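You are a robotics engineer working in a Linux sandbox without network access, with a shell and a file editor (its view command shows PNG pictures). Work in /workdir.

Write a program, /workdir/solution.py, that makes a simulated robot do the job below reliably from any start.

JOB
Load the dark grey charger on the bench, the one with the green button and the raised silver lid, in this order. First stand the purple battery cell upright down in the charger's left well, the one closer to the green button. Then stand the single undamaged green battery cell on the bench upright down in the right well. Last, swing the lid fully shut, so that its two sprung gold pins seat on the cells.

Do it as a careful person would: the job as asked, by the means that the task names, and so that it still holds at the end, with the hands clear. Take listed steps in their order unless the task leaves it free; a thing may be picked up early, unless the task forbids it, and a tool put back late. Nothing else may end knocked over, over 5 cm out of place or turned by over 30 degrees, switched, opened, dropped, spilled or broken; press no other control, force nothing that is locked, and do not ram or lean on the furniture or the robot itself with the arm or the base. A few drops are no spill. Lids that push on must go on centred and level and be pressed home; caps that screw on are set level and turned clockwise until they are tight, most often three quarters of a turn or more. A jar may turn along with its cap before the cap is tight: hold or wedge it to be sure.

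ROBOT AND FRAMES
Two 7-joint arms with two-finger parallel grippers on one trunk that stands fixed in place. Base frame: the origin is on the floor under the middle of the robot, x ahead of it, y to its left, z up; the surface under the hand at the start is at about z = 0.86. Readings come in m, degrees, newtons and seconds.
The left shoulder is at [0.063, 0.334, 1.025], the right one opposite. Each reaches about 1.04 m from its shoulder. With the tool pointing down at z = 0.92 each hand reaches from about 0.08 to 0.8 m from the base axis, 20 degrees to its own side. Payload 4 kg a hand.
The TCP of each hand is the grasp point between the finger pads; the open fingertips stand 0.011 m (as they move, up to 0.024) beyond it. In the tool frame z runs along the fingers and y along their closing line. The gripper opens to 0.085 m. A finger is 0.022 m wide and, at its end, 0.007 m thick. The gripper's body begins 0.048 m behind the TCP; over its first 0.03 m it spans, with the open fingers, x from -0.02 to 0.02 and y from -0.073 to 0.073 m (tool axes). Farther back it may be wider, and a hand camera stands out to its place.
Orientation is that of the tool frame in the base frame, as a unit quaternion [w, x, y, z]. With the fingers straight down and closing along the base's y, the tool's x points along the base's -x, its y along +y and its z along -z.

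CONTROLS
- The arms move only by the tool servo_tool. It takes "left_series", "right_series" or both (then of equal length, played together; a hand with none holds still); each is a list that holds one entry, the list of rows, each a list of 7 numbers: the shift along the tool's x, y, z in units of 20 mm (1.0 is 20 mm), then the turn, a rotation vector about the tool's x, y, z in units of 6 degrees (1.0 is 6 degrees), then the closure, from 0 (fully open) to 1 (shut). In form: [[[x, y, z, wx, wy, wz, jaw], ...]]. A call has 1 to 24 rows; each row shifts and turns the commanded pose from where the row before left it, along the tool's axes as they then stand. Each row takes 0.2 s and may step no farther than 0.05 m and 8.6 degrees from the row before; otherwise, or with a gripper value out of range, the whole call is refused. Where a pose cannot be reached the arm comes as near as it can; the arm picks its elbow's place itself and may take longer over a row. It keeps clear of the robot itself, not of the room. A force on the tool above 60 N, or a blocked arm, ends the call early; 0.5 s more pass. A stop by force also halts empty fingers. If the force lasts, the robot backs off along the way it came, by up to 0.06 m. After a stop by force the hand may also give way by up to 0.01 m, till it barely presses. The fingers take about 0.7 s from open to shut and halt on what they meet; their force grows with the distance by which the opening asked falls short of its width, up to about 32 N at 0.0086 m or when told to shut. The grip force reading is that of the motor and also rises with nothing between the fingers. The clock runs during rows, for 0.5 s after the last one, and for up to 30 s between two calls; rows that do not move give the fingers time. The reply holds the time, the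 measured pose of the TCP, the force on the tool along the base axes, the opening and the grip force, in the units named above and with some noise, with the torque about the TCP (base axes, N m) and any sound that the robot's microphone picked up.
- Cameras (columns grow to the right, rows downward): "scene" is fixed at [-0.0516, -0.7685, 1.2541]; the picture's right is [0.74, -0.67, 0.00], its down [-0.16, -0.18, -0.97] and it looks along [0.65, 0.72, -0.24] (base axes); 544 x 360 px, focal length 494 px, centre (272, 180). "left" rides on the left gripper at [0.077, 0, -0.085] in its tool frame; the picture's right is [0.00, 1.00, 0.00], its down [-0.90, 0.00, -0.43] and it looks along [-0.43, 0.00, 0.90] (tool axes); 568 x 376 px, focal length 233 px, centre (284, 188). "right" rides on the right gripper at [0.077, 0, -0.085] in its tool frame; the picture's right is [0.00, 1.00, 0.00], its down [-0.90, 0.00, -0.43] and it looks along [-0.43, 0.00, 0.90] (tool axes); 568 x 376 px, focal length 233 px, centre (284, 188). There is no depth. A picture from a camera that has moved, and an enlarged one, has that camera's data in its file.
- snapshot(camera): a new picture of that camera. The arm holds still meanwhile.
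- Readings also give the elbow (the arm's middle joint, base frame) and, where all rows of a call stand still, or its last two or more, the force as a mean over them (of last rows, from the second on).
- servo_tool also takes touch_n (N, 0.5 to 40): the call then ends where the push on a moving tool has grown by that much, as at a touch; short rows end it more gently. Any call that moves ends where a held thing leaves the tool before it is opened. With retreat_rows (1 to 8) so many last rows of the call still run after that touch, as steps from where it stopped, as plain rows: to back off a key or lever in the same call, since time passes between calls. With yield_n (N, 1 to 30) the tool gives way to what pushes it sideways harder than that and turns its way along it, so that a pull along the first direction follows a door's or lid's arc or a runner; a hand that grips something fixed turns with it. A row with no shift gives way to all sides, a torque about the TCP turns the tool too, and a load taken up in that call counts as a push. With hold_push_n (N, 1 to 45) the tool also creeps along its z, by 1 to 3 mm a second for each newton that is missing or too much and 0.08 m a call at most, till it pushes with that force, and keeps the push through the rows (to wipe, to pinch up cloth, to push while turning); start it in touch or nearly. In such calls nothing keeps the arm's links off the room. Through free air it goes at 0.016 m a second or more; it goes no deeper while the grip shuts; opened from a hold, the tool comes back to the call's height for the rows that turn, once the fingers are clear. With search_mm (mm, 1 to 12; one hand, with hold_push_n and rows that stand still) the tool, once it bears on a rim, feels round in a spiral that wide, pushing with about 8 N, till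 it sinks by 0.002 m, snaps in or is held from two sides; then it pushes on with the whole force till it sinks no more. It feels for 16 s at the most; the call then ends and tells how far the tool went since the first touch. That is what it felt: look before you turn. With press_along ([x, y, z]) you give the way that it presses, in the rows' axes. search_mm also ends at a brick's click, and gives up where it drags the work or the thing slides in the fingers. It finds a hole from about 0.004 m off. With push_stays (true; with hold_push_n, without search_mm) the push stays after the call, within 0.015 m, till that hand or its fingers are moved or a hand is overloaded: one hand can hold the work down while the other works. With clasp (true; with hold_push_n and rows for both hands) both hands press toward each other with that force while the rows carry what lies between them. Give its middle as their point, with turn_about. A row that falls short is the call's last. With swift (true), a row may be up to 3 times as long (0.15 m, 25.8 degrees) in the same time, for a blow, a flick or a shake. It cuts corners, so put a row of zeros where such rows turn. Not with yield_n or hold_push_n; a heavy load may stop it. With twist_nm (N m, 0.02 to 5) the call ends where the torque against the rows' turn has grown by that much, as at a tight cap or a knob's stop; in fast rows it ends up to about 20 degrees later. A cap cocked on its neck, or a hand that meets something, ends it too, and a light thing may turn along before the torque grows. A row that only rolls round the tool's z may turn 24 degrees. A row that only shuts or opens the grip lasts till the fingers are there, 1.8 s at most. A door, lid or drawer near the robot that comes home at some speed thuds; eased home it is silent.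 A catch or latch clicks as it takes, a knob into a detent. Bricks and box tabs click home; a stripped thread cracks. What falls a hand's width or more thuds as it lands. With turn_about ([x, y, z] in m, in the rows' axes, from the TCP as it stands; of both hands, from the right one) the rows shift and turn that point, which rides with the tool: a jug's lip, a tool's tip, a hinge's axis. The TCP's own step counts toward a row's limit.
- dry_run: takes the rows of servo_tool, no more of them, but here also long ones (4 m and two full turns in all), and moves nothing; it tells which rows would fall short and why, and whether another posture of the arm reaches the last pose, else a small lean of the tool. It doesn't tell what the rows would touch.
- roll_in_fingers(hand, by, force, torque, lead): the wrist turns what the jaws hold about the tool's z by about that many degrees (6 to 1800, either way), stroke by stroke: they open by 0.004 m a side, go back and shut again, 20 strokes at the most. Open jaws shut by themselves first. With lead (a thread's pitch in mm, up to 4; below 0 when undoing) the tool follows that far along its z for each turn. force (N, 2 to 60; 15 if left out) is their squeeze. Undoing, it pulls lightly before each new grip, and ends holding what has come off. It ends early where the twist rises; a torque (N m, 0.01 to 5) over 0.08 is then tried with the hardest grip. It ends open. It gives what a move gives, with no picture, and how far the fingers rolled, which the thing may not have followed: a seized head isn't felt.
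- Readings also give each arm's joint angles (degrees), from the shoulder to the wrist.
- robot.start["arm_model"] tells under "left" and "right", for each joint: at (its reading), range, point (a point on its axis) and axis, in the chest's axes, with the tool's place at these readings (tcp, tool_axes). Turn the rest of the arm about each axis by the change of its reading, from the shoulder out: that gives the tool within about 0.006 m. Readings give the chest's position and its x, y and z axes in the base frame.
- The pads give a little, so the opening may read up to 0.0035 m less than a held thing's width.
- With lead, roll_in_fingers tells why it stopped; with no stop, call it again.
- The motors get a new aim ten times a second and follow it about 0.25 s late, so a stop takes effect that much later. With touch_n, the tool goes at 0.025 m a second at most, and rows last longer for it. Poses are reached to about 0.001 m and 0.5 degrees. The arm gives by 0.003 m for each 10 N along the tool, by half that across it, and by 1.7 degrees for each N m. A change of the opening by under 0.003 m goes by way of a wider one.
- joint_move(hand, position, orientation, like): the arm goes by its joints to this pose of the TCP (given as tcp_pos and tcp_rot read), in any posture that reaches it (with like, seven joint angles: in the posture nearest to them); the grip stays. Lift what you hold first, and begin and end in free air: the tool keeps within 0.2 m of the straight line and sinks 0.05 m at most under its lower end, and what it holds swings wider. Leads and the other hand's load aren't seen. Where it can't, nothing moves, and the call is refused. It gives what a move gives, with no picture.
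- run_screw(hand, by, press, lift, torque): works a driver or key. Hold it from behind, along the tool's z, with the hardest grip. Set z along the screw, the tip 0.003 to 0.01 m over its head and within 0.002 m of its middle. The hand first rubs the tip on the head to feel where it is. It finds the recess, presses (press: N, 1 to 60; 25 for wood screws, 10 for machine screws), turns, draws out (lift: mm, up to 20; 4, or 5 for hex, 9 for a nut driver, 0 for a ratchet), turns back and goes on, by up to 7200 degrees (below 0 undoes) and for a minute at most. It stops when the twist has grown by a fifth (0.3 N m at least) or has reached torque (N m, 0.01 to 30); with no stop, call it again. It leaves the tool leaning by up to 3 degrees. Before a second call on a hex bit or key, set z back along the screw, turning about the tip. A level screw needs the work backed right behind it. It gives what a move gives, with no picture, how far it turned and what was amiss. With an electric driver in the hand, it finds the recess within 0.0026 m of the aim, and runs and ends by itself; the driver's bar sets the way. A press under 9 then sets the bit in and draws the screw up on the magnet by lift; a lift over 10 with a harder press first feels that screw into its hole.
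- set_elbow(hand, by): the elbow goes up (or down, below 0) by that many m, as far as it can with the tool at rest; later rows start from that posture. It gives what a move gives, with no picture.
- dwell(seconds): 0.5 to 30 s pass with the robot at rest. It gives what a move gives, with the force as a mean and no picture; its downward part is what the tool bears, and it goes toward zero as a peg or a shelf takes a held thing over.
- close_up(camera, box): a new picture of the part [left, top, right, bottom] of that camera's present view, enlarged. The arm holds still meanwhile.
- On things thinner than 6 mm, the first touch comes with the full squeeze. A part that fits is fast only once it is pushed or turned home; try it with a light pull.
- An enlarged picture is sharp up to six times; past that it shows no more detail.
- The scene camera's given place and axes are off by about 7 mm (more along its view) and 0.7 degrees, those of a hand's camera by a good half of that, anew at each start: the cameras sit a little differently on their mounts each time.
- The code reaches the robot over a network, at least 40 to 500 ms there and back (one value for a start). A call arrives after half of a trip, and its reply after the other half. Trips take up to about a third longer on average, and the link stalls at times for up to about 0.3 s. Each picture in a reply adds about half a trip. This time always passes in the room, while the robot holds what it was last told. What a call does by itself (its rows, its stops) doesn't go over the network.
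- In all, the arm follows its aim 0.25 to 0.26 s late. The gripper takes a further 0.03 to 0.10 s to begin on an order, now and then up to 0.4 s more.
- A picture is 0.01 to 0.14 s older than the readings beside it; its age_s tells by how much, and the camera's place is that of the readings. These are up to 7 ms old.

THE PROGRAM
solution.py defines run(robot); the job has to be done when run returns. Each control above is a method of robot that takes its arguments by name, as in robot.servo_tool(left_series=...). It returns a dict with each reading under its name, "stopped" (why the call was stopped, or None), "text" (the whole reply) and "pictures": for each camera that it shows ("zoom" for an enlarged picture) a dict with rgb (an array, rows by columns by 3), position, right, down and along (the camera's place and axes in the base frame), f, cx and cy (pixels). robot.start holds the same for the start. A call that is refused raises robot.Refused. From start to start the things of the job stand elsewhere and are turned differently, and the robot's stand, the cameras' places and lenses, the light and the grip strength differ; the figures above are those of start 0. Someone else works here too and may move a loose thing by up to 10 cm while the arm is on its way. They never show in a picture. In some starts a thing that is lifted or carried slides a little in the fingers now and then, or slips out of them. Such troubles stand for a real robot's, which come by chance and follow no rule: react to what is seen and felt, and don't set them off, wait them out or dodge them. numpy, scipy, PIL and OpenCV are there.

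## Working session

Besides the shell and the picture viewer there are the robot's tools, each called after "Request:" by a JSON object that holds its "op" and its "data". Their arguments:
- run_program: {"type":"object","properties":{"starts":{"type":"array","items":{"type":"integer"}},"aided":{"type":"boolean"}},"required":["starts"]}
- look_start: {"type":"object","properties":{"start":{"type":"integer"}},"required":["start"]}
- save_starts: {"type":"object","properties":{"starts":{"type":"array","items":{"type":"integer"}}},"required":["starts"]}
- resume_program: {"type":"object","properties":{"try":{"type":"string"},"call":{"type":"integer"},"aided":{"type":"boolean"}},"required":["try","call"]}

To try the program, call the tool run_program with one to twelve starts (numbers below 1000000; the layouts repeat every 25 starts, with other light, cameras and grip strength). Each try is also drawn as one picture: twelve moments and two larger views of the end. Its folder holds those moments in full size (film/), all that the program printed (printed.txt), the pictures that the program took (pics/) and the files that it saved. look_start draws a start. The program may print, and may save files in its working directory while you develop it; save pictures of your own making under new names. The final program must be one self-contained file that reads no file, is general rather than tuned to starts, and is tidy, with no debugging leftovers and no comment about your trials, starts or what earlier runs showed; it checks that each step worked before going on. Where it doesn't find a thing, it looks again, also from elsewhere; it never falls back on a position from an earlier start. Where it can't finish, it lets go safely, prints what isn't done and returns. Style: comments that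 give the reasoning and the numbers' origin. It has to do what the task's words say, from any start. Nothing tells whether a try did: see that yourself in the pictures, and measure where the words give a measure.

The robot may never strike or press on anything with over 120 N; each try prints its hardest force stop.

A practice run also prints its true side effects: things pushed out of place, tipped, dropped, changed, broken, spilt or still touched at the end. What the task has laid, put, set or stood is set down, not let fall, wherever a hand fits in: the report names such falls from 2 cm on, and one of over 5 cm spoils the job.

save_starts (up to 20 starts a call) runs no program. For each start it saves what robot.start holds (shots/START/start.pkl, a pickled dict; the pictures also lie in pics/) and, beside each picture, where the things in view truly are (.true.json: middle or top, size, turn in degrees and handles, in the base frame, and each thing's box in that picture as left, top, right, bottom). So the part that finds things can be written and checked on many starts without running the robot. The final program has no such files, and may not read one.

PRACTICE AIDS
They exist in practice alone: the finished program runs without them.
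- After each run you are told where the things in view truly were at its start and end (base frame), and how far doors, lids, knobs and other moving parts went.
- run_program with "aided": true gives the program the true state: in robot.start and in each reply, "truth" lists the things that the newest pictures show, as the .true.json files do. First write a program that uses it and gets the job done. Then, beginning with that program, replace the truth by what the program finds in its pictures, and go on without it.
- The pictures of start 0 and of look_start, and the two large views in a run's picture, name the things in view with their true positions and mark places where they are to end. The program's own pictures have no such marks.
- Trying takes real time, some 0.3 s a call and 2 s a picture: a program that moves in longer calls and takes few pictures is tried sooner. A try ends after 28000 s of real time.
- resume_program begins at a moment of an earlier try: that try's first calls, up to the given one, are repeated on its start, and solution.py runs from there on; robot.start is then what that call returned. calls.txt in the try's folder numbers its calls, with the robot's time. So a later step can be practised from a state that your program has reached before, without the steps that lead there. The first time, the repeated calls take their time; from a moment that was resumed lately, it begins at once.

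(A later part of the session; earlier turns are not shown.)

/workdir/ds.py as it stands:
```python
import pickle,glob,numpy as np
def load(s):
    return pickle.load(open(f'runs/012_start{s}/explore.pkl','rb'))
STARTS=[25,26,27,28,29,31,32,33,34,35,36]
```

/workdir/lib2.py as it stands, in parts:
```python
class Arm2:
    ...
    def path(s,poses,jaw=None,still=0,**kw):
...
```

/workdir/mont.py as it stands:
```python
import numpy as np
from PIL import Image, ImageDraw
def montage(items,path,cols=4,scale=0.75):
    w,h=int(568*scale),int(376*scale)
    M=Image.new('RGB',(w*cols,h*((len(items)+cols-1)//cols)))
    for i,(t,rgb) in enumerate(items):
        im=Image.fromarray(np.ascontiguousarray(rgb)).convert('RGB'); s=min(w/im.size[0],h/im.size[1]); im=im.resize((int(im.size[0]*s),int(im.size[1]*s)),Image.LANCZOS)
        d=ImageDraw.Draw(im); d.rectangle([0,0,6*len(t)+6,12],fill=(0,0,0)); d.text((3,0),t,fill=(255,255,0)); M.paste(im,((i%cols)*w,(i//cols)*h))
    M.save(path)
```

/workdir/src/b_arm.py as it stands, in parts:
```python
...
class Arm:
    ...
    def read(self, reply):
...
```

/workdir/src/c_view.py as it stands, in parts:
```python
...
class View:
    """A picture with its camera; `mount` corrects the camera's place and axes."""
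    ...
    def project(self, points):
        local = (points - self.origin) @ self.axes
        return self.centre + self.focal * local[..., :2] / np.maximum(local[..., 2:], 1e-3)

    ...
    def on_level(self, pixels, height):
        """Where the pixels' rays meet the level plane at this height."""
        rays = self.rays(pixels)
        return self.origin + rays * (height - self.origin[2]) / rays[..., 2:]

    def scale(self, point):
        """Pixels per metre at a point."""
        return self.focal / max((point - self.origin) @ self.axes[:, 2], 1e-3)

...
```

View /workdir/pics/m.png

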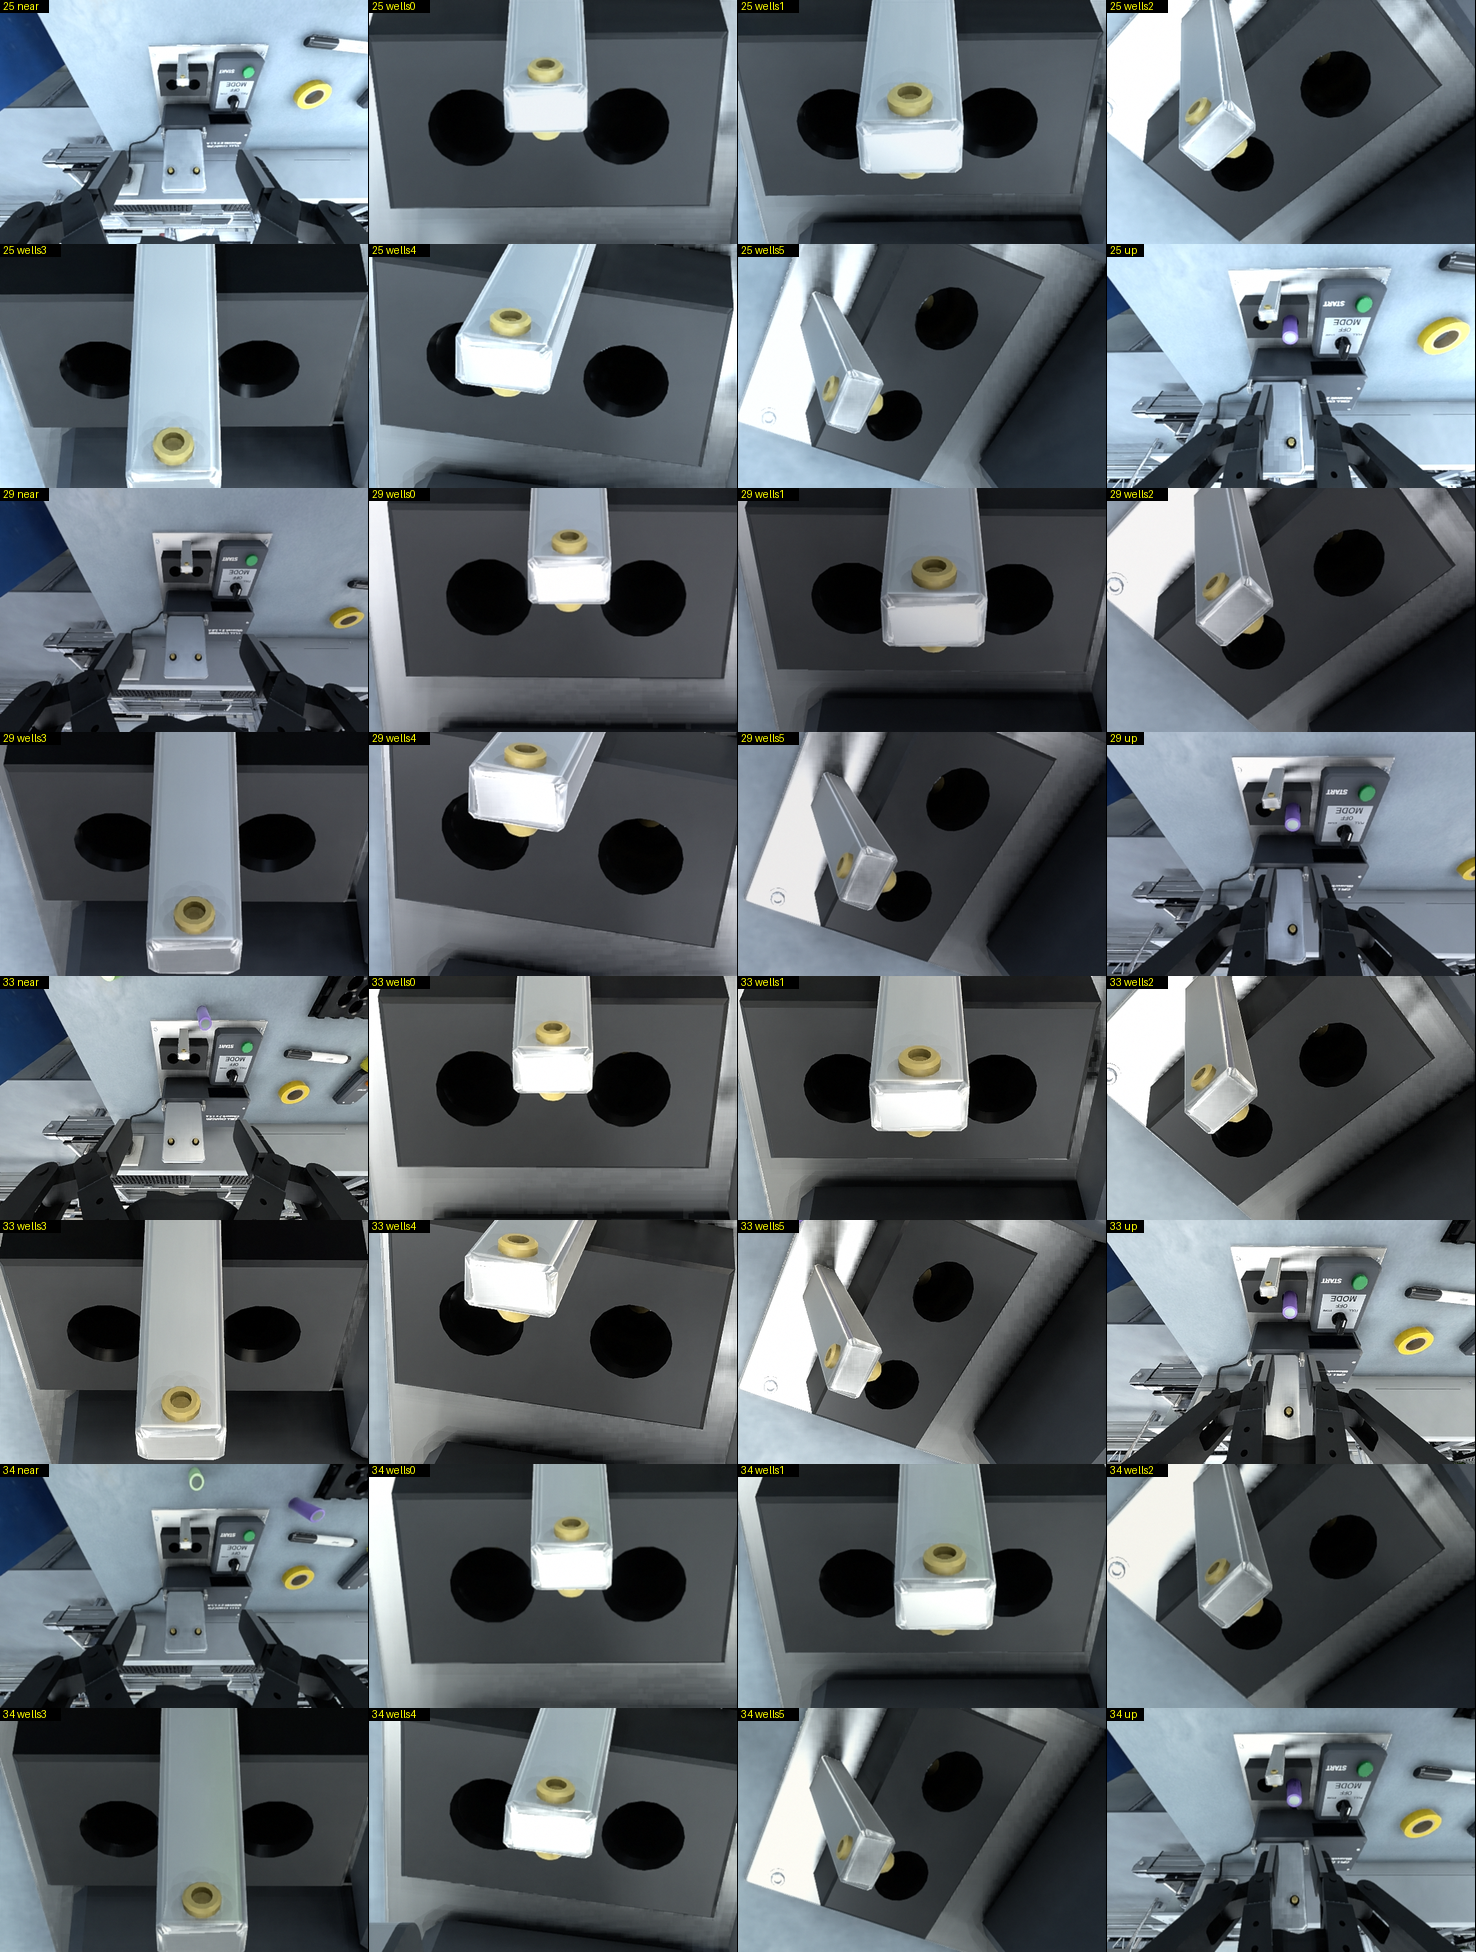

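View /workdir/pics/m2.png

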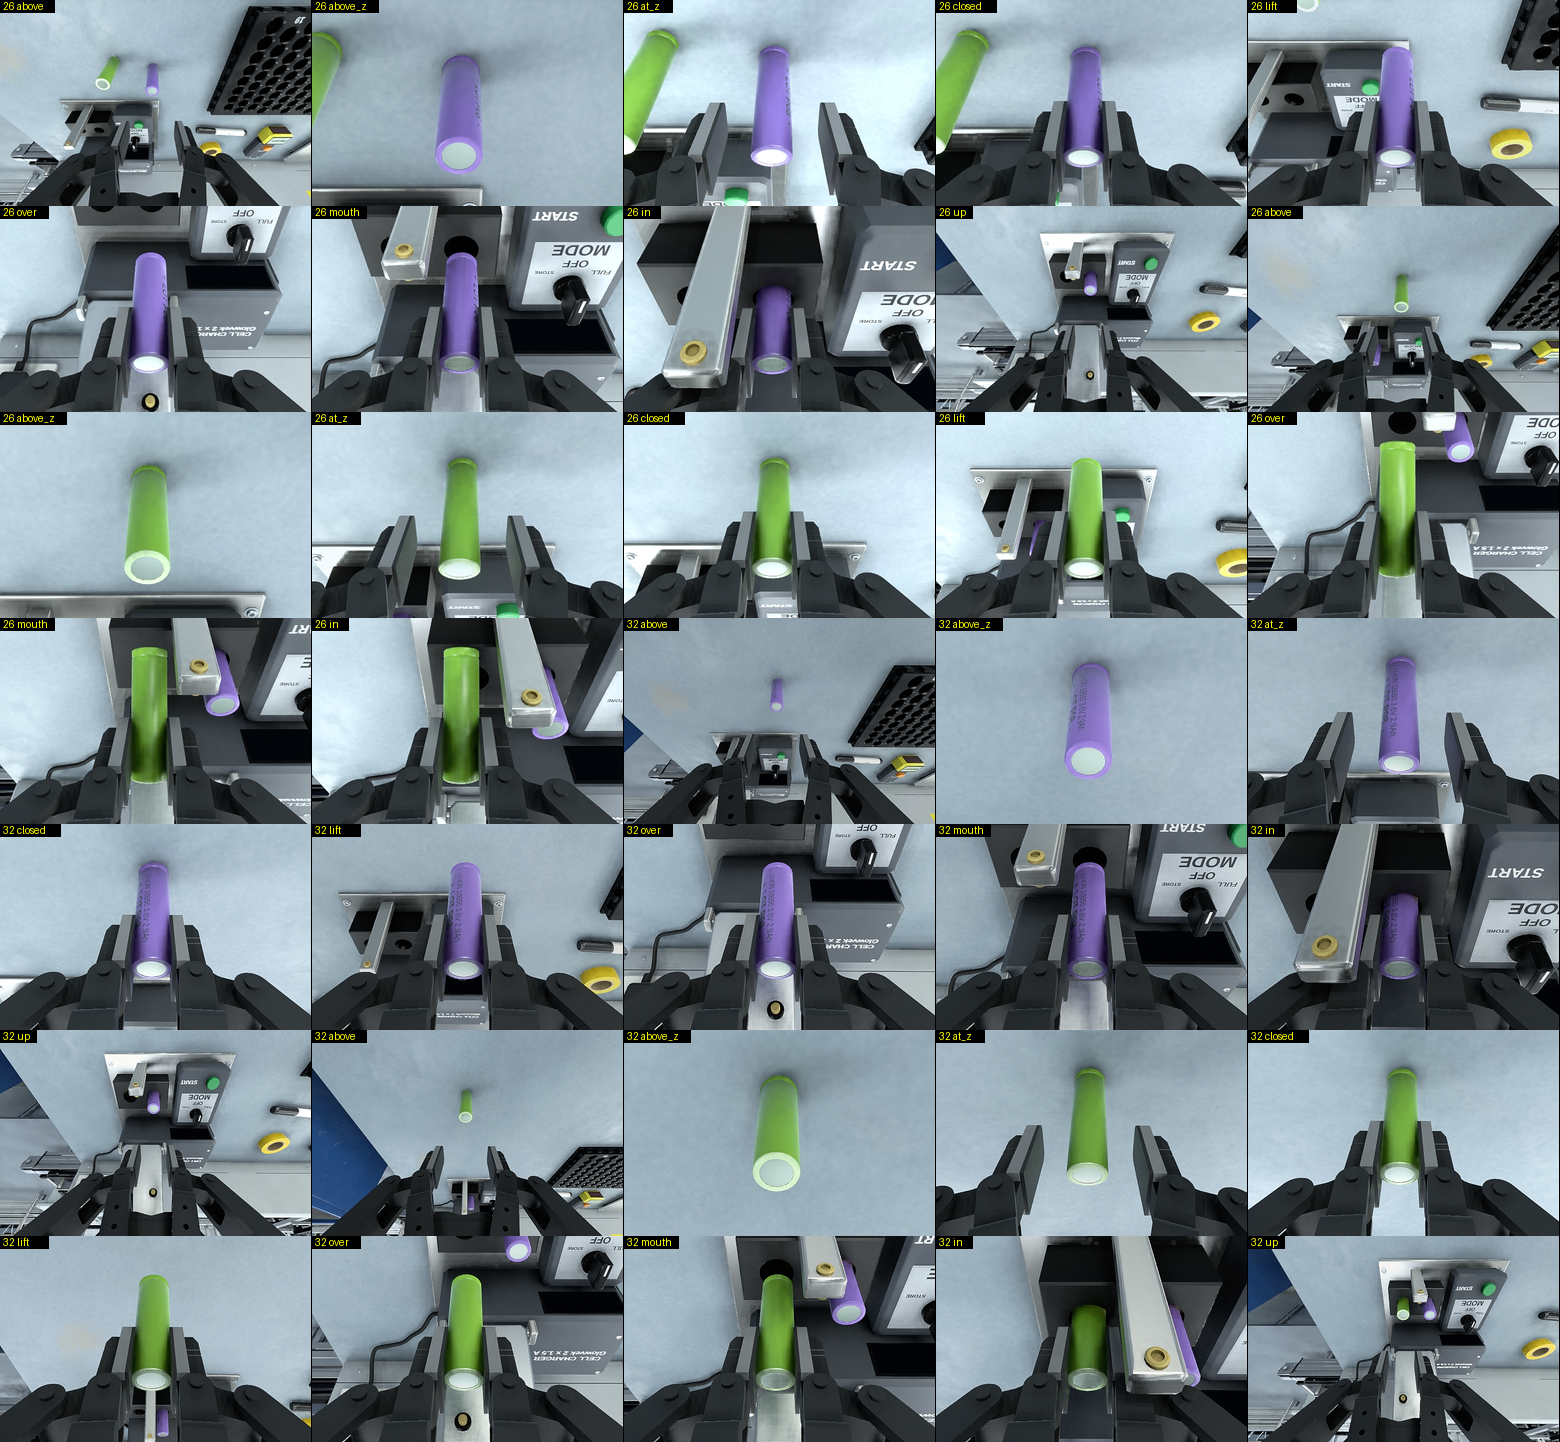

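```bash
cd /workdir && cat > src/_load.py <<'E'
import glob,os
def load(parts=None):
    src=''
    for f in sorted(glob.glob(os.path.dirname(__file__)+'/[a-z]_*.py')):
        if parts is None or os.path.basename(f)[0] in parts: src+=open(f).read().rstrip('\n')+'\n'
    return src
E
cat > stats.py <<'E'
from ds import *
from src._load import load as L
exec(L('abc'))
np.set_printoptions(precision=2,suppress=True,linewidth=160)
for s in STARTS:
    d=load(s)
    tag,p,pos,rot,tr=d[1]
    v=View(p); T={t['name']:t for t in tr}
    hsv=cv2.cvtColor(p['rgb'].astype(np.float32)/255,cv2.COLOR_RGB2HSV)
    b=np.array(T['charger start button']['handles'][0])
    m=((hsv[...,0]>115)&(hsv[...,0]<170)&(hsv[...,1]>0.3)&(hsv[...,2]>0.2)).astype(np.uint8)
    n,lab,st,ce=cv2.connectedComponentsWithStats(m)
    i=1+np.argmin(np.linalg.norm(ce[1:]-v.project(b),axis=1))
    print(s,'button',np.percentile(hsv[lab==i],[10,50,90],axis=0).T.ravel(),'dia',round(2*np.sqrt(st[i,4]/np.pi)/v.scale(b)*1000,1),'err',(v.on_level(ce[i],0.908)-b)*1000)
    for tag,p,pos,rot,tr in d:
        if tag=='above':
            hsv=cv2.cvtColor(p['rgb'].astype(np.float32)/255,cv2.COLOR_RGB2HSV); v=View(p)
            t=min([t for t in tr if 'battery' in t['name']],key=lambda t:np.linalg.norm((t['centre']-pos)[:2]))
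            c=v.project(np.array(t['centre'])-[0,0,0.008]); x,y=c.round().astype(int)
            r=hsv[y-6:y+7,x-12:x+13].reshape(-1,3); r=r[r[:,1]>np.percentile(r[:,1],65)]
            print('   ',t['name'][:6],np.percentile(r,[10,50,90],axis=0).T.ravel(),'bench',np.median(hsv[10:60,200:360].reshape(-1,3),0))
E
python3 stats.py
```

```text
25 button [146.95 147.64 160.75   0.39   0.53   0.65   0.42   0.86   0.92] dia 21.2 err [-2.11 -3.33  0.  ]
    purple [242.81 243.61 244.83   0.42   0.44   0.45   0.74   0.77   0.79] bench [206.04   0.24   0.88]
    green  [107.5  110.81 115.22   0.38   0.42   0.46   0.53   0.62   0.65] bench [206.04   0.23   0.92]
26 button [139.79 140.82 149.19   0.39   0.52   0.7    0.33   0.71   0.75] dia 20.6 err [ 2.68 -6.16  0.  ]
    purple [248.21 249.71 251.12   0.38   0.4    0.41   0.62   0.66   0.72] bench [201.18   0.17   0.82]
    green  [94.41 96.   97.47  0.51  0.54  0.57  0.53  0.56  0.6 ] bench [200.     0.17   0.78]
27 button [136.89 138.18 142.86   0.38   0.51   0.6    0.35   0.7    0.75] dia 21.4 err [-6.7  -1.26  0.  ]
    purple [255.21 255.83 256.58   0.43   0.43   0.44   0.64   0.65   0.67] bench [213.     0.1    0.72]
    green  [90.69 91.36 92.53  0.53  0.56  0.57  0.57  0.6   0.62] bench [207.27   0.1    0.73]
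28 button [139.04 140.75 147.05   0.38   0.52   0.66   0.38   0.75   0.78] dia 20.8 err [-0.14  0.43  0.  ]
    purple [252.31 253.41 254.43   0.41   0.42   0.43   0.74   0.78   0.82] bench [202.5    0.16   0.77]
    green  [93.14 94.59 96.14  0.51  0.53  0.56  0.66  0.69  0.77] bench [202.5    0.15   0.79]
29 button [142.14 143.38 154.05   0.39   0.53   0.7    0.25   0.59   0.63] dia 21.3 err [-4.64  3.02  0.  ]
    purple [248.87 250.   251.3    0.44   0.45   0.47   0.53   0.55   0.59] bench [210.91   0.18   0.7 ]
    green  [ 97.5   99.31 101.98   0.45   0.48   0.51   0.44   0.45   0.5 ] bench [211.88   0.18   0.69]
31 button [145.41 146.18 158.6    0.41   0.55   0.64   0.4    0.73   0.8 ] dia 21.9 err [-4.11 -2.91  0.  ]
    purple [248.86 250.27 251.22   0.44   0.44   0.45   0.79   0.82   0.86] bench [210.     0.23   0.8 ]
    green  [94.97 96.52 98.05  0.5   0.52  0.55  0.7   0.74  0.77] bench [209.36   0.18   0.8 ]
32 button [140.4  141.6  150.73   0.39   0.52   0.76   0.34   0.74   0.76] dia 20.6 err [-1.   -5.86  0.  ]
    purple [250.8  253.59 254.57   0.39   0.4    0.41   0.57   0.65   0.69] bench [202.     0.17   0.67]
    green  [93.05 94.69 96.16  0.52  0.55  0.58  0.55  0.57  0.62] bench [202.5    0.18   0.69]
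33 button [137.68 138.82 145.66   0.38   0.52   0.69   0.33   0.72   0.74] dia 20.6 err [-3.09 -5.26  0.  ]
    purple [254.77 255.69 257.01   0.4    0.4    0.41   0.62   0.64   0.66] bench [201.6    0.13   0.77]
    green  [90.   91.17 92.73  0.5   0.54  0.59  0.49  0.58  0.63] bench [204.83   0.12   0.81]
34 button [141.29 142.37 152.57   0.38   0.55   0.69   0.27   0.62   0.67] dia 21.1 err [-2.01 -1.45  0.  ]
    purple [243.67 246.32 248.3    0.39   0.4    0.42   0.5    0.57   0.6 ] bench [204.     0.19   0.73]
    green  [ 98.18 100.   102.09   0.48   0.51   0.54   0.53   0.54   0.56] bench [200.57   0.19   0.73]
35 button [143.31 144.36 155.33   0.39   0.52   0.68   0.31   0.7    0.75] dia 21.3 err [3.33 3.51 0.  ]
    purple [244.41 246.44 247.69   0.42   0.43   0.45   0.63   0.67   0.76] bench [206.67   0.22   0.81]
36 button [142.99 144.12 157.2    0.4    0.55   0.75   0.32   0.73   0.75] dia 22.0 err [-1.63  2.84  0.  ]
    purple [248.45 249.47 250.59   0.42   0.43   0.44   0.65   0.68   0.7 ] bench [207.69   0.2    0.84]
    green  [ 97.92 100.59 102.56   0.44   0.48   0.51   0.55   0.56   0.58] bench [208.57   0.19   0.85]
```

```bash
cd /workdir && cat > stats.py <<'E'
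from ds import *
from src._load import load as L
from mont import montage
exec(L('abc'))
np.set_printoptions(precision=2,suppress=True,linewidth=160)
it=[]
for s in STARTS:
    d=load(s)
    rgb=d[0][1]['rgb']; 
    px=rgb[:190].reshape(-1,3).astype(float); px=px[px.mean(1)>np.median(px.mean(1))]
    g=np.median(px/px.mean(1,keepdims=True),0)
    H=lambda p: cv2.cvtColor((p['rgb']/255/g).astype(np.float32),cv2.COLOR_RGB2HSV)
    tag,p,pos,rot,tr=d[1]
    v=View(p); T={t['name']:t for t in tr}
    hsv=H(p)
    b=np.array(T['charger start button']['handles'][0])
    m=((hsv[...,0]>100)&(hsv[...,0]<170)&(hsv[...,1]>0.3)&(hsv[...,2]>0.2)).astype(np.uint8)
    n,lab,st,ce=cv2.connectedComponentsWithStats(m)
    i=1+np.argmin(np.linalg.norm(ce[1:]-v.project(b),axis=1))
    print(s,g,'button',np.percentile(hsv[lab==i],[10,50,90],axis=0).T.ravel()[:6],end='')
    for tag,p,pos,rot,tr in d:
        if tag=='above':
            hsv=H(p); v=View(p)
            t=min([t for t in tr if 'battery' in t['name']],key=lambda t:np.linalg.norm((t['centre']-pos)[:2]))
            c=v.project(np.array(t['centre'])-[0,0,0.008]); x,y=c.round().astype(int)
            r=hsv[y-6:y+7,x-12:x+13].reshape(-1,3); r=r[r[:,1]>np.percentile(r[:,1],65)]
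            print(' ',t['name'][0],np.median(r,axis=0),end='')
    print()
    if s in (25,26,33):
      for tag,p,pos,rot,tr in d:
        if tag in('survey','above_z','over','mouth'):
            hsv=H(p); out=(p['rgb']*0.45).astype(np.uint8)
            ch=hsv[...,1]*hsv[...,2]
            out[(abs(hsv[...,0]-275)<30)&(hsv[...,1]>0.17)&(ch>0.03)]=(255,0,255)
            out[(abs(hsv[...,0]-85)<22)&(hsv[...,1]>0.3)&(ch>0.03)]=(0,255,0)
            it.append((f'{s} {tag}',out))
montage(it,'pics/m.png',4,0.68)
E
python3 stats.py
```

```text
25 [0.87 1.01 1.12] button [131.83 133.88 141.06   0.37   0.46   0.61]  p [260.8    0.38   0.69]  g [92.18  0.47  0.61]
26 [0.9  1.02 1.08] button [128.82 130.77 137.24   0.35   0.46   0.68]  p [265.96   0.37   0.61]  g [85.38  0.57  0.55]
27 [0.95 1.   1.05] button [130.6  131.85 136.17   0.37   0.49   0.59]  p [263.46   0.41   0.62]  g [86.07  0.58  0.6 ]
28 [0.91 1.01 1.07] button [128.83 131.74 137.95   0.35   0.47   0.63]  p [267.34   0.39   0.72]  g [85.06  0.56  0.68]
29 [0.91 1.   1.1 ] button [130.64 132.17 140.02   0.37   0.49   0.67]  p [262.84   0.4    0.5 ]  g [88.15  0.53  0.46]
31 [0.87 1.   1.13] button [130.76 132.58 138.1    0.36   0.49   0.59]  p [270.42   0.37   0.72]  g [82.9   0.58  0.74]
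32 [0.9  1.02 1.08] button [129.18 131.45 139.58   0.35   0.46   0.74]  p [271.48   0.36   0.6 ]  g [83.93  0.58  0.56]
33 [0.93 1.01 1.06] button [129.07 130.98 136.67   0.36   0.47   0.67]  p [268.65   0.38   0.6 ]  g [83.03  0.56  0.57]
34 [0.89 1.02 1.09] button [129.67 132.   138.83   0.37   0.49   0.66]  p [264.26   0.36   0.52]  g [86.72  0.54  0.53]
35 [0.88 1.01 1.11] button [128.64 131.2  139.86   0.36   0.46   0.65]  p [263.51   0.38   0.61]
36 [0.89 1.01 1.1 ] button [131.11 132.69 141.64   0.38   0.49   0.73]  p [265.57   0.38   0.62]  g [87.07  0.52  0.56]
```

View /workdir/pics/m.png

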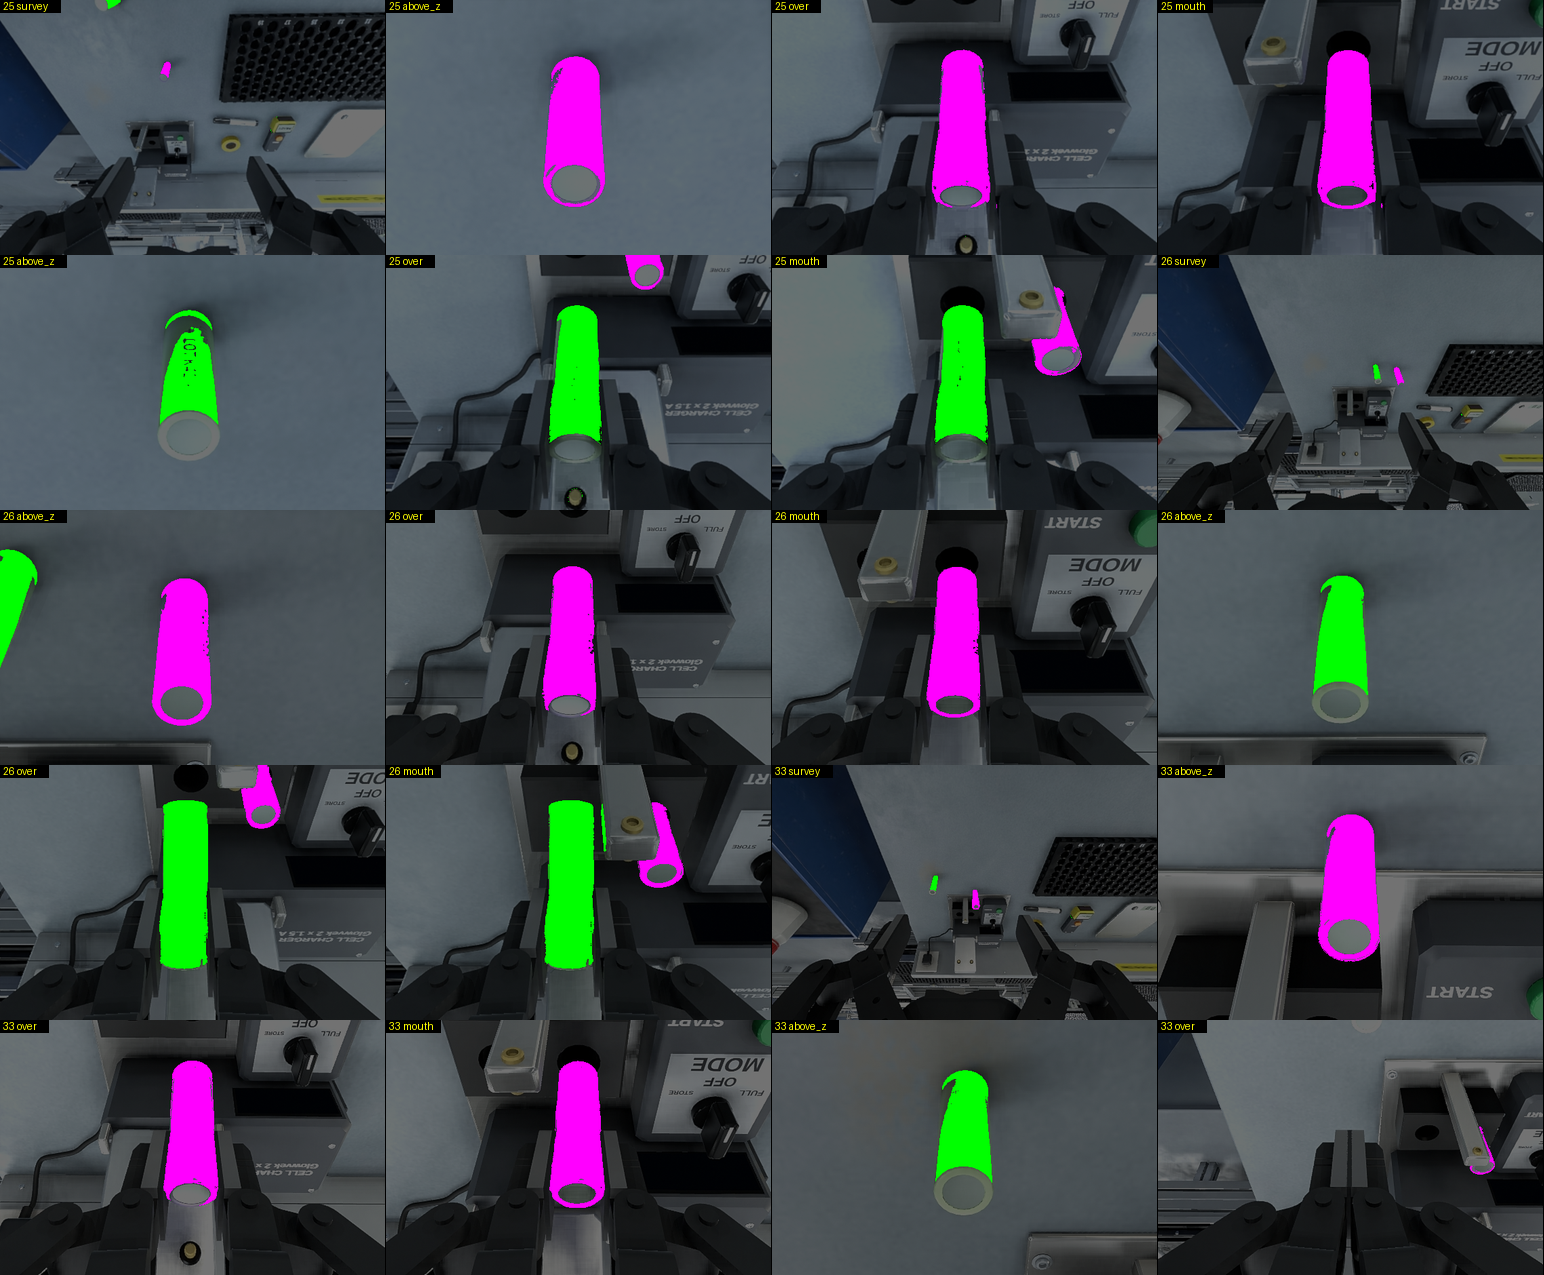

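```bash
cd /workdir && cat > src/a_head.py <<'E'
from functools import cached_property
from itertools import product

import cv2
import numpy as np
from scipy.optimize import least_squares
from scipy.spatial.transform import Rotation

UP = np.array([0.0, 0.0, 1.0])
BENCH_GUESS = 0.86      # from the task's text; the pictures of the charger refine it


class GiveUp(Exception):
    """A step that cannot be finished; the text says why."""


def vec(*values):
    return np.array(values, float)


def unit(vector):
    return vector / np.linalg.norm(vector, axis=-1, keepdims=True)


def ring(count):
    """Level unit vectors, evenly spread round the circle."""
    angles = np.linspace(0, 2 * np.pi, count, endpoint=False)
    return np.c_[np.cos(angles), np.sin(angles), np.zeros(count)]


def turn(rotation_vector):
    return cv2.Rodrigues(np.asarray(rotation_vector, float))[0]


def turn_between(first, second):
    """The rotation vector, in the axes of `first`, that leads to `second`."""
    return Rotation.from_matrix(first.T @ second).as_rotvec()


def yawed(degrees):
    return turn(np.radians(degrees) * UP)


def tool_axes(heading, lean):
    """Tool pointing down, its tips leaning `lean` degrees toward `heading`.

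    The closing line is level and across the heading; the camera is behind.
    """
    return yawed(heading) @ turn([0, np.radians(180 - lean), 0])
E
cat > src/c_view.py <<'E'


# ------------------------------------------------------------------------ cameras

# Hue range (degrees) and least saturation of the coloured things, once the
# picture is balanced so that the bench is grey. Their hues then lie near
# 266, 86 and 132; the bounds run half way to the blue, yellow and other green
# things around.
COLOURS = {"purple": (243, 305, 0.15), "green": (66, 112, 0.15), "button": (115, 165, 0.3)}


class View:
    """A picture with its camera; `mount` corrects the camera's place and axes."""

    def __init__(self, picture, mount=np.zeros(6), cast=np.ones(3)):
        self.picture, self.rgb, self.cast = picture, picture["rgb"], cast
        axes = np.array([picture["right"], picture["down"], picture["along"]]).T
        self.origin = picture["position"] + axes @ mount[:3]
        self.axes = axes @ turn(mount[3:])
        self.focal = picture["f"]
        # Pixel n covers the picture coordinates from n to n + 1.
        self.centre = vec(picture["cx"], picture["cy"]) - 0.5
        self.size = vec(self.rgb.shape[1], self.rgb.shape[0])

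    @cached_property
    def balanced(self):
        return cv2.GaussianBlur((self.rgb / self.cast / 255).astype(np.float32), (0, 0), 0.7)

    @cached_property
    def grey(self):
        return self.balanced.mean(axis=2)

    def project(self, points):
        local = (points - self.origin) @ self.axes
        return self.centre + self.focal * local[..., :2] / np.maximum(local[..., 2:], 1e-3)

    def shows(self, points):
        pixels = self.project(points)
        return ((pixels > 1) & (pixels < self.size - 2)).all(axis=-1)

    def on_level(self, pixels, height):
        """Where the pixels' rays meet the level plane at this height."""
        rays = (pixels - self.centre) / self.focal @ self.axes[:, :2].T + self.axes[:, 2]
        return self.origin + rays * (height - self.origin[2]) / rays[..., 2:]

    def scale(self, point):
        """Pixels per metre at a point."""
        return self.focal / max((point - self.origin) @ self.axes[:, 2], 1e-3)

    def sample(self, image, points):
        """The image's values at a two-dimensional array of points in space."""
        return cv2.remap(image, self.project(points).astype(np.float32), None, cv2.INTER_LINEAR,
                         borderMode=cv2.BORDER_REPLICATE)

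    def mask(self, colour):
        low, high, least = COLOURS[colour]
        hue, saturation, value = cv2.split(cv2.cvtColor(self.balanced, cv2.COLOR_RGB2HSV))
        # Near black the hue is only grain, hence the bound on the chroma.
        mask = (hue > low) & (hue < high) & (saturation > least) & (saturation * value > 0.04)
        return cv2.morphologyEx(mask.astype(np.uint8), cv2.MORPH_OPEN, np.ones((3, 3)))

    def outlines(self, colour):
        """The outlines, in pixels, of the patches of this colour; the largest first."""
        found, _ = cv2.findContours(self.mask(colour), cv2.RETR_EXTERNAL, cv2.CHAIN_APPROX_NONE)
        return [outline[:, 0] for outline in sorted(found, key=cv2.contourArea, reverse=True)
                if cv2.contourArea(outline) > 8]


def colour_cast(rgb):
    """The bench's colour in a picture from above: the brighter pixels of its near half."""
    pixels = rgb[:len(rgb) // 2].reshape(-1, 3) + 1.0
    bright = pixels[pixels.mean(axis=1) >= np.median(pixels.mean(axis=1))]
    return np.median(bright / bright.mean(axis=1, keepdims=True), axis=0)
E
cat > src/d_charger.py <<'E'


# -------------------------------------------------------------------- the charger

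class Charger:
    """Where the charger stands, and its shape as measured on the device.

    Its frame has the origin midway between the mouths of the two wells, x
    toward the lid's hinge, y toward the button and z up.
    """

    WELLS = {"purple": vec(0, 0.020, 0), "green": vec(0, -0.020, 0)}
    MOUTH_RADIUS, WELL_DEPTH, ABOVE_BENCH = 0.011, 0.028, 0.040
    BUTTON = vec(-0.025, 0.109, 0.008)
    HINGE = vec(0.074, 0, 0.051)

    def __init__(self, origin, heading):
        self.origin, self.heading, self.axes = origin, heading, yawed(heading)
        self.bench = origin[2] - self.ABOVE_BENCH

    def place(self, points):
        return self.origin + points @ self.axes.T

    def mouth(self, colour):
        return self.place(self.WELLS[colour])

    def mouths(self):
        return np.array([self.mouth(colour) for colour in self.WELLS])


def match_wells(view, guess):
    """Slide the pair of mouths up to 12 mm: the best contrast (0 to 1) and its charger."""
    steps = np.arange(-0.012, 0.0121, 0.001)
    shifts = np.array(list(product(steps, steps, [0])))

    def brightness(radius):
        points = (guess.mouths()[:, None] + radius * ring(16)).reshape(-1, 3)
        return view.sample(view.grey, shifts[:, None] + points)

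    inside, outside = (brightness(guess.MOUTH_RADIUS + side) for side in (-0.002, 0.002))
    contrast = ((outside - inside) / (outside + inside + 0.03)).mean(axis=1)
    return contrast.max(), Charger(guess.origin + shifts[contrast.argmax()], guess.heading)


def find_buttons(view):
    """The places of the green patches that have the size of the 21 mm button."""
    height = BENCH_GUESS + Charger.ABOVE_BENCH + Charger.BUTTON[2]
    for outline in view.outlines("button"):
        point = view.on_level(outline.mean(axis=0), height)
        width = 2 * np.sqrt(cv2.contourArea(outline) / np.pi) / view.scale(point)
        if 0.012 < width < 0.03:
            yield point


def wells_beside(view, button):
    """The charger that this button belongs to, or None: the wells lie to its right."""
    contrast, charger = max(
        (match_wells(view, Charger(button - yawed(heading) @ Charger.BUTTON, heading))
         for heading in range(-60, 61, 3)), key=lambda match: match[0])
    return charger if contrast > 0.25 else None


def mouth_edges(view, charger):
    """For each well, the pixels where its black mouth meets the grey block."""
    radii = charger.MOUTH_RADIUS + np.linspace(-0.003, 0.003, 61)
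    spokes, edges = ring(60), []
    for mouth in charger.mouths():
        points = mouth + spokes[:, None] * radii[:, None]
        profiles = view.sample(view.grey, points)
        inner, outer = profiles[:, :8].mean(axis=1), profiles[:, -8:].mean(axis=1)
        # Spokes that run into the silver post end far brighter than the block.
        block = np.percentile(outer, 30)
        clean = (inner < 0.4 * block) & (profiles.max(axis=1) < 1.4 * block) & (outer > 0.6 * block)
        dark = (profiles < (inner + outer)[:, None] / 2).sum(axis=1).clip(0, len(radii) - 1)
        pixels = view.project(points[np.arange(len(points)), dark])
        edges.append(pixels[clean & view.shows(points[:, -1])])
    return edges


def fit_charger(sightings, guess):
    """The charger and the camera's mount that best explain the edges in all pictures.

    `sightings` pairs each picture with its mouth_edges. Returns the charger,
    the mount and the median misfit in m.
    """
    def unpack(values):
        return Charger(guess.origin + values[:3], guess.heading + np.degrees(values[3])), values[4:10]

    def misfits(values):
        charger, mount = unpack(values)
        errors = []
        for picture, edges in sightings:
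            view = View(picture, mount)
            for mouth, pixels in zip(charger.mouths(), edges):
                offsets = view.on_level(pixels, mouth[2]) - mouth
                errors.append(np.linalg.norm(offsets, axis=1) - charger.MOUTH_RADIUS - values[10])
        return np.concatenate(errors)

    def residuals(values):
        # Edges are good to about 0.3 mm; the mount is off by some 4 mm and 0.4 degrees.
        return np.r_[misfits(values) / 0.0003, values[4:7] / 0.004, values[7:10] / 0.007]

    values = least_squares(residuals, np.zeros(11), loss="soft_l1", x_scale=0.001).x
    return *unpack(values), np.median(np.abs(misfits(values)))
E
cat > t_charger.py <<'E'
from ds import *
from src._load import load as L
import time,sys
exec(L('abcd'))
np.set_printoptions(precision=1,suppress=True,linewidth=160)
cal={}
for s in STARTS:
    d=load(s); T={t['name']:t for t in d[0][4]}
    W=(np.array(T['left charger well']['top'])+T['right charger well']['top'])/2+[0,0,0.028]
    cast=colour_cast(d[0][1]['rgb']); v=View(d[0][1],cast=cast)
    t0=time.time(); bs=list(find_buttons(v)); c=wells_beside(v,bs[0])
    print(s,len(bs),'coarse',(c.origin-W)*1000,c.heading,round(match_wells(v,c)[0],2),round(time.time()-t0,2),end=' ')
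    S=[]
    for tag,p,*_ in d[2:8]:
        v=View(p,cast=cast); sc,c2=match_wells(v,c); e=mouth_edges(v,c2); S.append((p,e)); print(round(sc,2),[len(x) for x in e],end=' ')
    print()
    for sub in ([0,1,2,3,4,5],[0,1,3,5],[0,3,5]):
        t0=time.time(); f,m,err=fit_charger([S[i] for i in sub],c)
        print('    ',sub,(f.origin-W)*1000,round(f.heading,2),m[:3]*1000,np.degrees(m[3:])*10,round(err*1000,3),round(time.time()-t0,2))
        if len(sub)==4: cal[s]=(f.origin,f.heading,m,cast)
pickle.dump(cal,open('cal.pkl','wb'))
E
python3 t_charger.py
```

```text
25 1 coarse [-37.1  -2.4   0. ] -12 0.36 0.13 0.16 [0, 0] 0.18 [0, 0] 0.14 [0, 1] 0.23 [0, 0] 0.21 [0, 0] 0.12 [0, 0] 
     [0, 1, 2, 3, 4, 5] [-32.9  -4.5   2.3] -11.99 [0. 0. 0.] [-0.  0.  0.] 0.0 0.11
     [0, 1, 3, 5] [-37.1  -2.4   0. ] -12.0 [0. 0. 0.] [0. 0. 0.] nan 0.01
     [0, 3, 5] [-37.1  -2.4   0. ] -12.0 [0. 0. 0.] [0. 0. 0.] nan 0.0
26 1 coarse [ 2.6 -4.4  0. ] -3 0.38 0.12 0.8 [51, 49] 0.65 [45, 37] 0.68 [60, 37] 0.71 [38, 39] 0.6 [60, 37] 0.73 [60, 44] 
     [0, 1, 2, 3, 4, 5] [-0.3  0.3  0.6] -0.32 [ 3.1 -2.7 -5.9] [-0.4  1.7  2. ] 0.069 0.09
     [0, 1, 3, 5] [-0.5 -0.   1. ] -0.51 [ 2.9 -2.3 -6.5] [-0.1  1.2  3.4] 0.048 0.04
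     [0, 3, 5] [-0.1  0.4  0.3] -0.28 [ 3.4 -3.1 -6. ] [-1.4  1.3  1.6] 0.045 0.04
27 1 coarse [-1.1  0.1  0. ] 0 0.27 0.12 0.81 [52, 51] 0.62 [42, 38] 0.71 [60, 43] 0.69 [39, 40] 0.66 [60, 39] 0.76 [60, 46] 
     [0, 1, 2, 3, 4, 5] [0.5 0.7 0.2] -0.24 [0.9 3.2 4.6] [-0.7 -0.7  2. ] 0.083 0.1
     [0, 1, 3, 5] [0.5 0.6 0.7] -0.04 [0.7 3.9 3.9] [-0.4  0.   0.6] 0.051 0.06
     [0, 3, 5] [ 0.5  0.8 -0.3] -0.37 [0.5 2.5 4.4] [-1.8 -0.   3.5] 0.044 0.05
28 1 coarse [-47.2   3.4   0. ] -15 0.3 0.15 0.18 [0, 0] 0.21 [0, 0] 0.1 [1, 0] 0.23 [0, 0] 0.16 [0, 0] 0.07 [0, 0] 
     [0, 1, 2, 3, 4, 5] [-47.7   1.9   0.1] -15.0 [ 0. -0. -0.] [0. 0. 0.] 0.0 0.1
     [0, 1, 3, 5] [-47.2   3.4   0. ] -15.0 [0. 0. 0.] [0. 0. 0.] nan 0.0
     [0, 3, 5] [-47.2   3.4   0. ] -15.0 [0. 0. 0.] [0. 0. 0.] nan 0.0
29 1 coarse [-3.   5.1  0. ] 0 0.34 0.13 0.82 [51, 50] 0.65 [41, 40] 0.68 [60, 41] 0.72 [43, 40] 0.69 [60, 42] 0.75 [59, 46] 
     [0, 1, 2, 3, 4, 5] [ 0.5  1.2 -0. ] 0.24 [-0.2  1.6  1.6] [-3.  -4.3 -6.3] 0.074 0.09
     [0, 1, 3, 5] [ 0.1  0.5 -0.1] -0.7 [-0.5  1.4  1.3] [-2.6 -7.1  1. ] 0.05 0.06
     [0, 3, 5] [0.1 0.5 0.4] -0.53 [-0.4  2.   1. ] [-2.  -7.1 -0.6] 0.047 0.06
31 1 coarse [-40.6  -4.4   0. ] -12 0.28 0.12 0.15 [0, 0] 0.18 [0, 0] 0.15 [0, 2] 0.22 [0, 0] 0.11 [0, 0] 0.12 [0, 0] 
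     [0, 1, 2, 3, 4, 5] [-34.5 -10.    3.9] -11.99 [ 0. -0. -0.] [0. 0. 0.] 0.0 0.12
     [0, 1, 3, 5] [-40.6  -4.4   0. ] -12.0 [0. 0. 0.] [0. 0. 0.] nan 0.0
     [0, 3, 5] [-40.6  -4.4   0. ] -12.0 [0. 0. 0.] [0. 0. 0.] nan 0.0
32 1 coarse [-4.7 -0.7  0. ] 0 0.43 0.14 0.8 [51, 51] 0.64 [44, 39] 0.66 [59, 42] 0.7 [39, 37] 0.64 [60, 40] 0.72 [57, 47] 
     [0, 1, 2, 3, 4, 5] [ 0.7 -0.3  0.4] 0.06 [ 2.5  1.3 -8.3] [-3.1 -1.7 -3. ] 0.059 0.07
     [0, 1, 3, 5] [ 0.6 -0.2  0.2] 0.08 [ 2.8  1.1 -7.7] [-3.  -1.8 -3.1] 0.041 0.05
     [0, 3, 5] [ 0.5 -0.4  0.4] -0.08 [ 2.5  1.4 -7.9] [-2.4 -1.9 -1.8] 0.041 0.05
33 1 coarse [-9.3 -2.7  0. ] 0 0.4 0.13 0.82 [51, 51] 0.67 [41, 42] 0.68 [60, 42] 0.74 [40, 41] 0.68 [60, 40] 0.74 [58, 46] 
     [0, 1, 2, 3, 4, 5] [ 0.2 -0.7  0.5] -0.19 [ 0.1  2.9 -6.5] [-3.   1.5 -1.9] 0.059 0.09
     [0, 1, 3, 5] [ 0.2 -0.4  0.5] 0.04 [ 0.4  2.8 -5.9] [-2.8  2.  -3.6] 0.047 0.08
     [0, 3, 5] [ 0.2 -0.3 -0.2] -0.16 [ 0.3  2.  -5.6] [-3.7  1.9 -1.9] 0.045 0.07
34 1 coarse [-52.6   3.    0. ] -15 0.29 0.13 0.16 [0, 0] 0.19 [0, 0] 0.09 [0, 0] 0.23 [0, 0] 0.2 [0, 0] 0.07 [2, 0] 
     [0, 1, 2, 3, 4, 5] [-48.2   5.    0.7] -15.0 [ 0.  0. -0.] [-0.  0.  0.] 0.0 0.14
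     [0, 1, 3, 5] [-48.2   5.    0.7] -15.0 [ 0.  0. -0.] [-0.  0.  0.] 0.0 0.1
     [0, 3, 5] [-48.2   5.    0.7] -15.0 [ 0.  0. -0.] [-0.  0.  0.] 0.0 0.07
35 1 coarse [10.   2.5  0. ] 3 0.29 0.13 0.78 [47, 49] 0.58 [36, 40] 0.61 [60, 36] 0.61 [37, 36] 0.62 [47, 36] 0.72 [59, 41] 
     [0, 1, 2, 3, 4, 5] [-1.2 -0.1  0.4] -0.22 [-3.3 -5.7  0.5] [0.2 0.9 0.3] 0.066 0.1
     [0, 1, 3, 5] [-1.3 -0.   0.8] -0.01 [-3.3 -5.3  0.2] [ 0.4  1.2 -1.2] 0.054 0.08
     [0, 3, 5] [-1.2  0.2 -0.1] -0.16 [-3.2 -6.5  0.7] [-0.9  1.4  0.1] 0.045 0.06
36 1 coarse [ 0.7 -0.9  0. ] 0 0.4 0.13 0.82 [50, 51] 0.6 [40, 37] 0.71 [60, 41] 0.66 [37, 41] 0.62 [60, 30] 0.75 [60, 45] 
     [0, 1, 2, 3, 4, 5] [ 0.5 -0.   0.5] -0.16 [ 0.1 -2.9  7.5] [-4.1 -0.1 -4.8] 0.044 0.08
     [0, 1, 3, 5] [ 0.4 -0.2  0.5] -0.3 [-0.  -2.9  7.4] [-4.  -0.5 -3.7] 0.043 0.05
     [0, 3, 5] [ 0.2 -0.4  1. ] -0.4 [-0.3 -2.3  7.1] [-3.1 -0.6 -3. ] 0.042 0.04
numpy/_core/fromnumeric.py:3860: RuntimeWarning: Mean of empty slice.
  return _methods._mean(a, axis=axis, dtype=dtype,
numpy/_core/_methods.py:144: RuntimeWarning: invalid value encountered in scalar divide
  ret = ret.dtype.type(ret / rcount)
```

```bash
cd /workdir && cat > t2.py <<'E'
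from ds import *
from src._load import load as L
import time,sys
exec(L('abcd'))
np.set_printoptions(precision=1,suppress=True,linewidth=160)
def match_wells(view, guess):
    steps = np.arange(-0.012, 0.0121, 0.001)
    shifts = np.array(list(product(steps, steps, [0])))
    def brightness(radius):
        points = (guess.mouths()[:, None] + radius * ring(16)).reshape(-1, 3)
        return view.sample(view.grey, shifts[:, None] + points)
    inside, outside = (brightness(guess.MOUTH_RADIUS + side) for side in (-D, D))
    c = ((outside - inside) / (outside + inside + 0.03))
    contrast=np.sort(c,axis=1)[:,LO:HI].mean(1)
    return contrast.max(), Charger(guess.origin + shifts[contrast.argmax()], guess.heading)
for D,LO,HI in ((0.002,0,32),(0.0025,4,20),(0.003,8,20)):
  for k in (0,1):
    out=[]
    for s in STARTS:
        d=load(s); T={t['name']:t for t in d[0][4]}
        W=(np.array(T['left charger well']['top'])+T['right charger well']['top'])/2+[0,0,0.028]
        cast=colour_cast(d[0][1]['rgb']); v=View(d[k][1],cast=cast); b=list(find_buttons(v))[0]
        r=[match_wells(v, Charger(b - yawed(h) @ Charger.BUTTON, h)) for h in range(-60,61,3)]
        good=[x[0] for x in r if np.linalg.norm(x[1].origin-W)<0.014]; bad=[x[0] for x in r if np.linalg.norm(x[1].origin-W)>0.018]
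        out.append('%.2f/%.2f'%(max(good or [0]),max(bad)))
    print(D,LO,HI,k,*out)
E
python3 t2.py
```

```text
0.002 0 32 0 0.16/0.36 0.38/0.30 0.27/0.24 0.28/0.30 0.34/0.29 0.24/0.27 0.43/0.33 0.40/0.31 0.28/0.29 0.29/0.24 0.40/0.34
0.002 0 32 1 0.59/0.25 0.65/0.29 0.57/0.22 0.61/0.25 0.65/0.29 0.60/0.23 0.66/0.28 0.67/0.27 0.59/0.29 0.61/0.30 0.74/0.26
0.0025 4 20 0 0.08/0.33 0.42/0.20 0.30/0.19 0.28/0.22 0.37/0.20 0.27/0.23 0.46/0.21 0.44/0.22 0.28/0.24 0.32/0.19 0.46/0.24
0.0025 4 20 1 0.68/0.14 0.74/0.17 0.66/0.11 0.67/0.13 0.72/0.17 0.68/0.15 0.72/0.13 0.74/0.14 0.68/0.17 0.70/0.20 0.79/0.16
0.003 8 20 0 0.14/0.48 0.55/0.32 0.40/0.30 0.38/0.35 0.48/0.30 0.36/0.35 0.58/0.31 0.56/0.35 0.39/0.36 0.42/0.29 0.58/0.35
0.003 8 20 1 0.76/0.20 0.80/0.26 0.74/0.17 0.75/0.20 0.79/0.24 0.76/0.24 0.78/0.20 0.81/0.23 0.77/0.25 0.78/0.31 0.82/0.24
```

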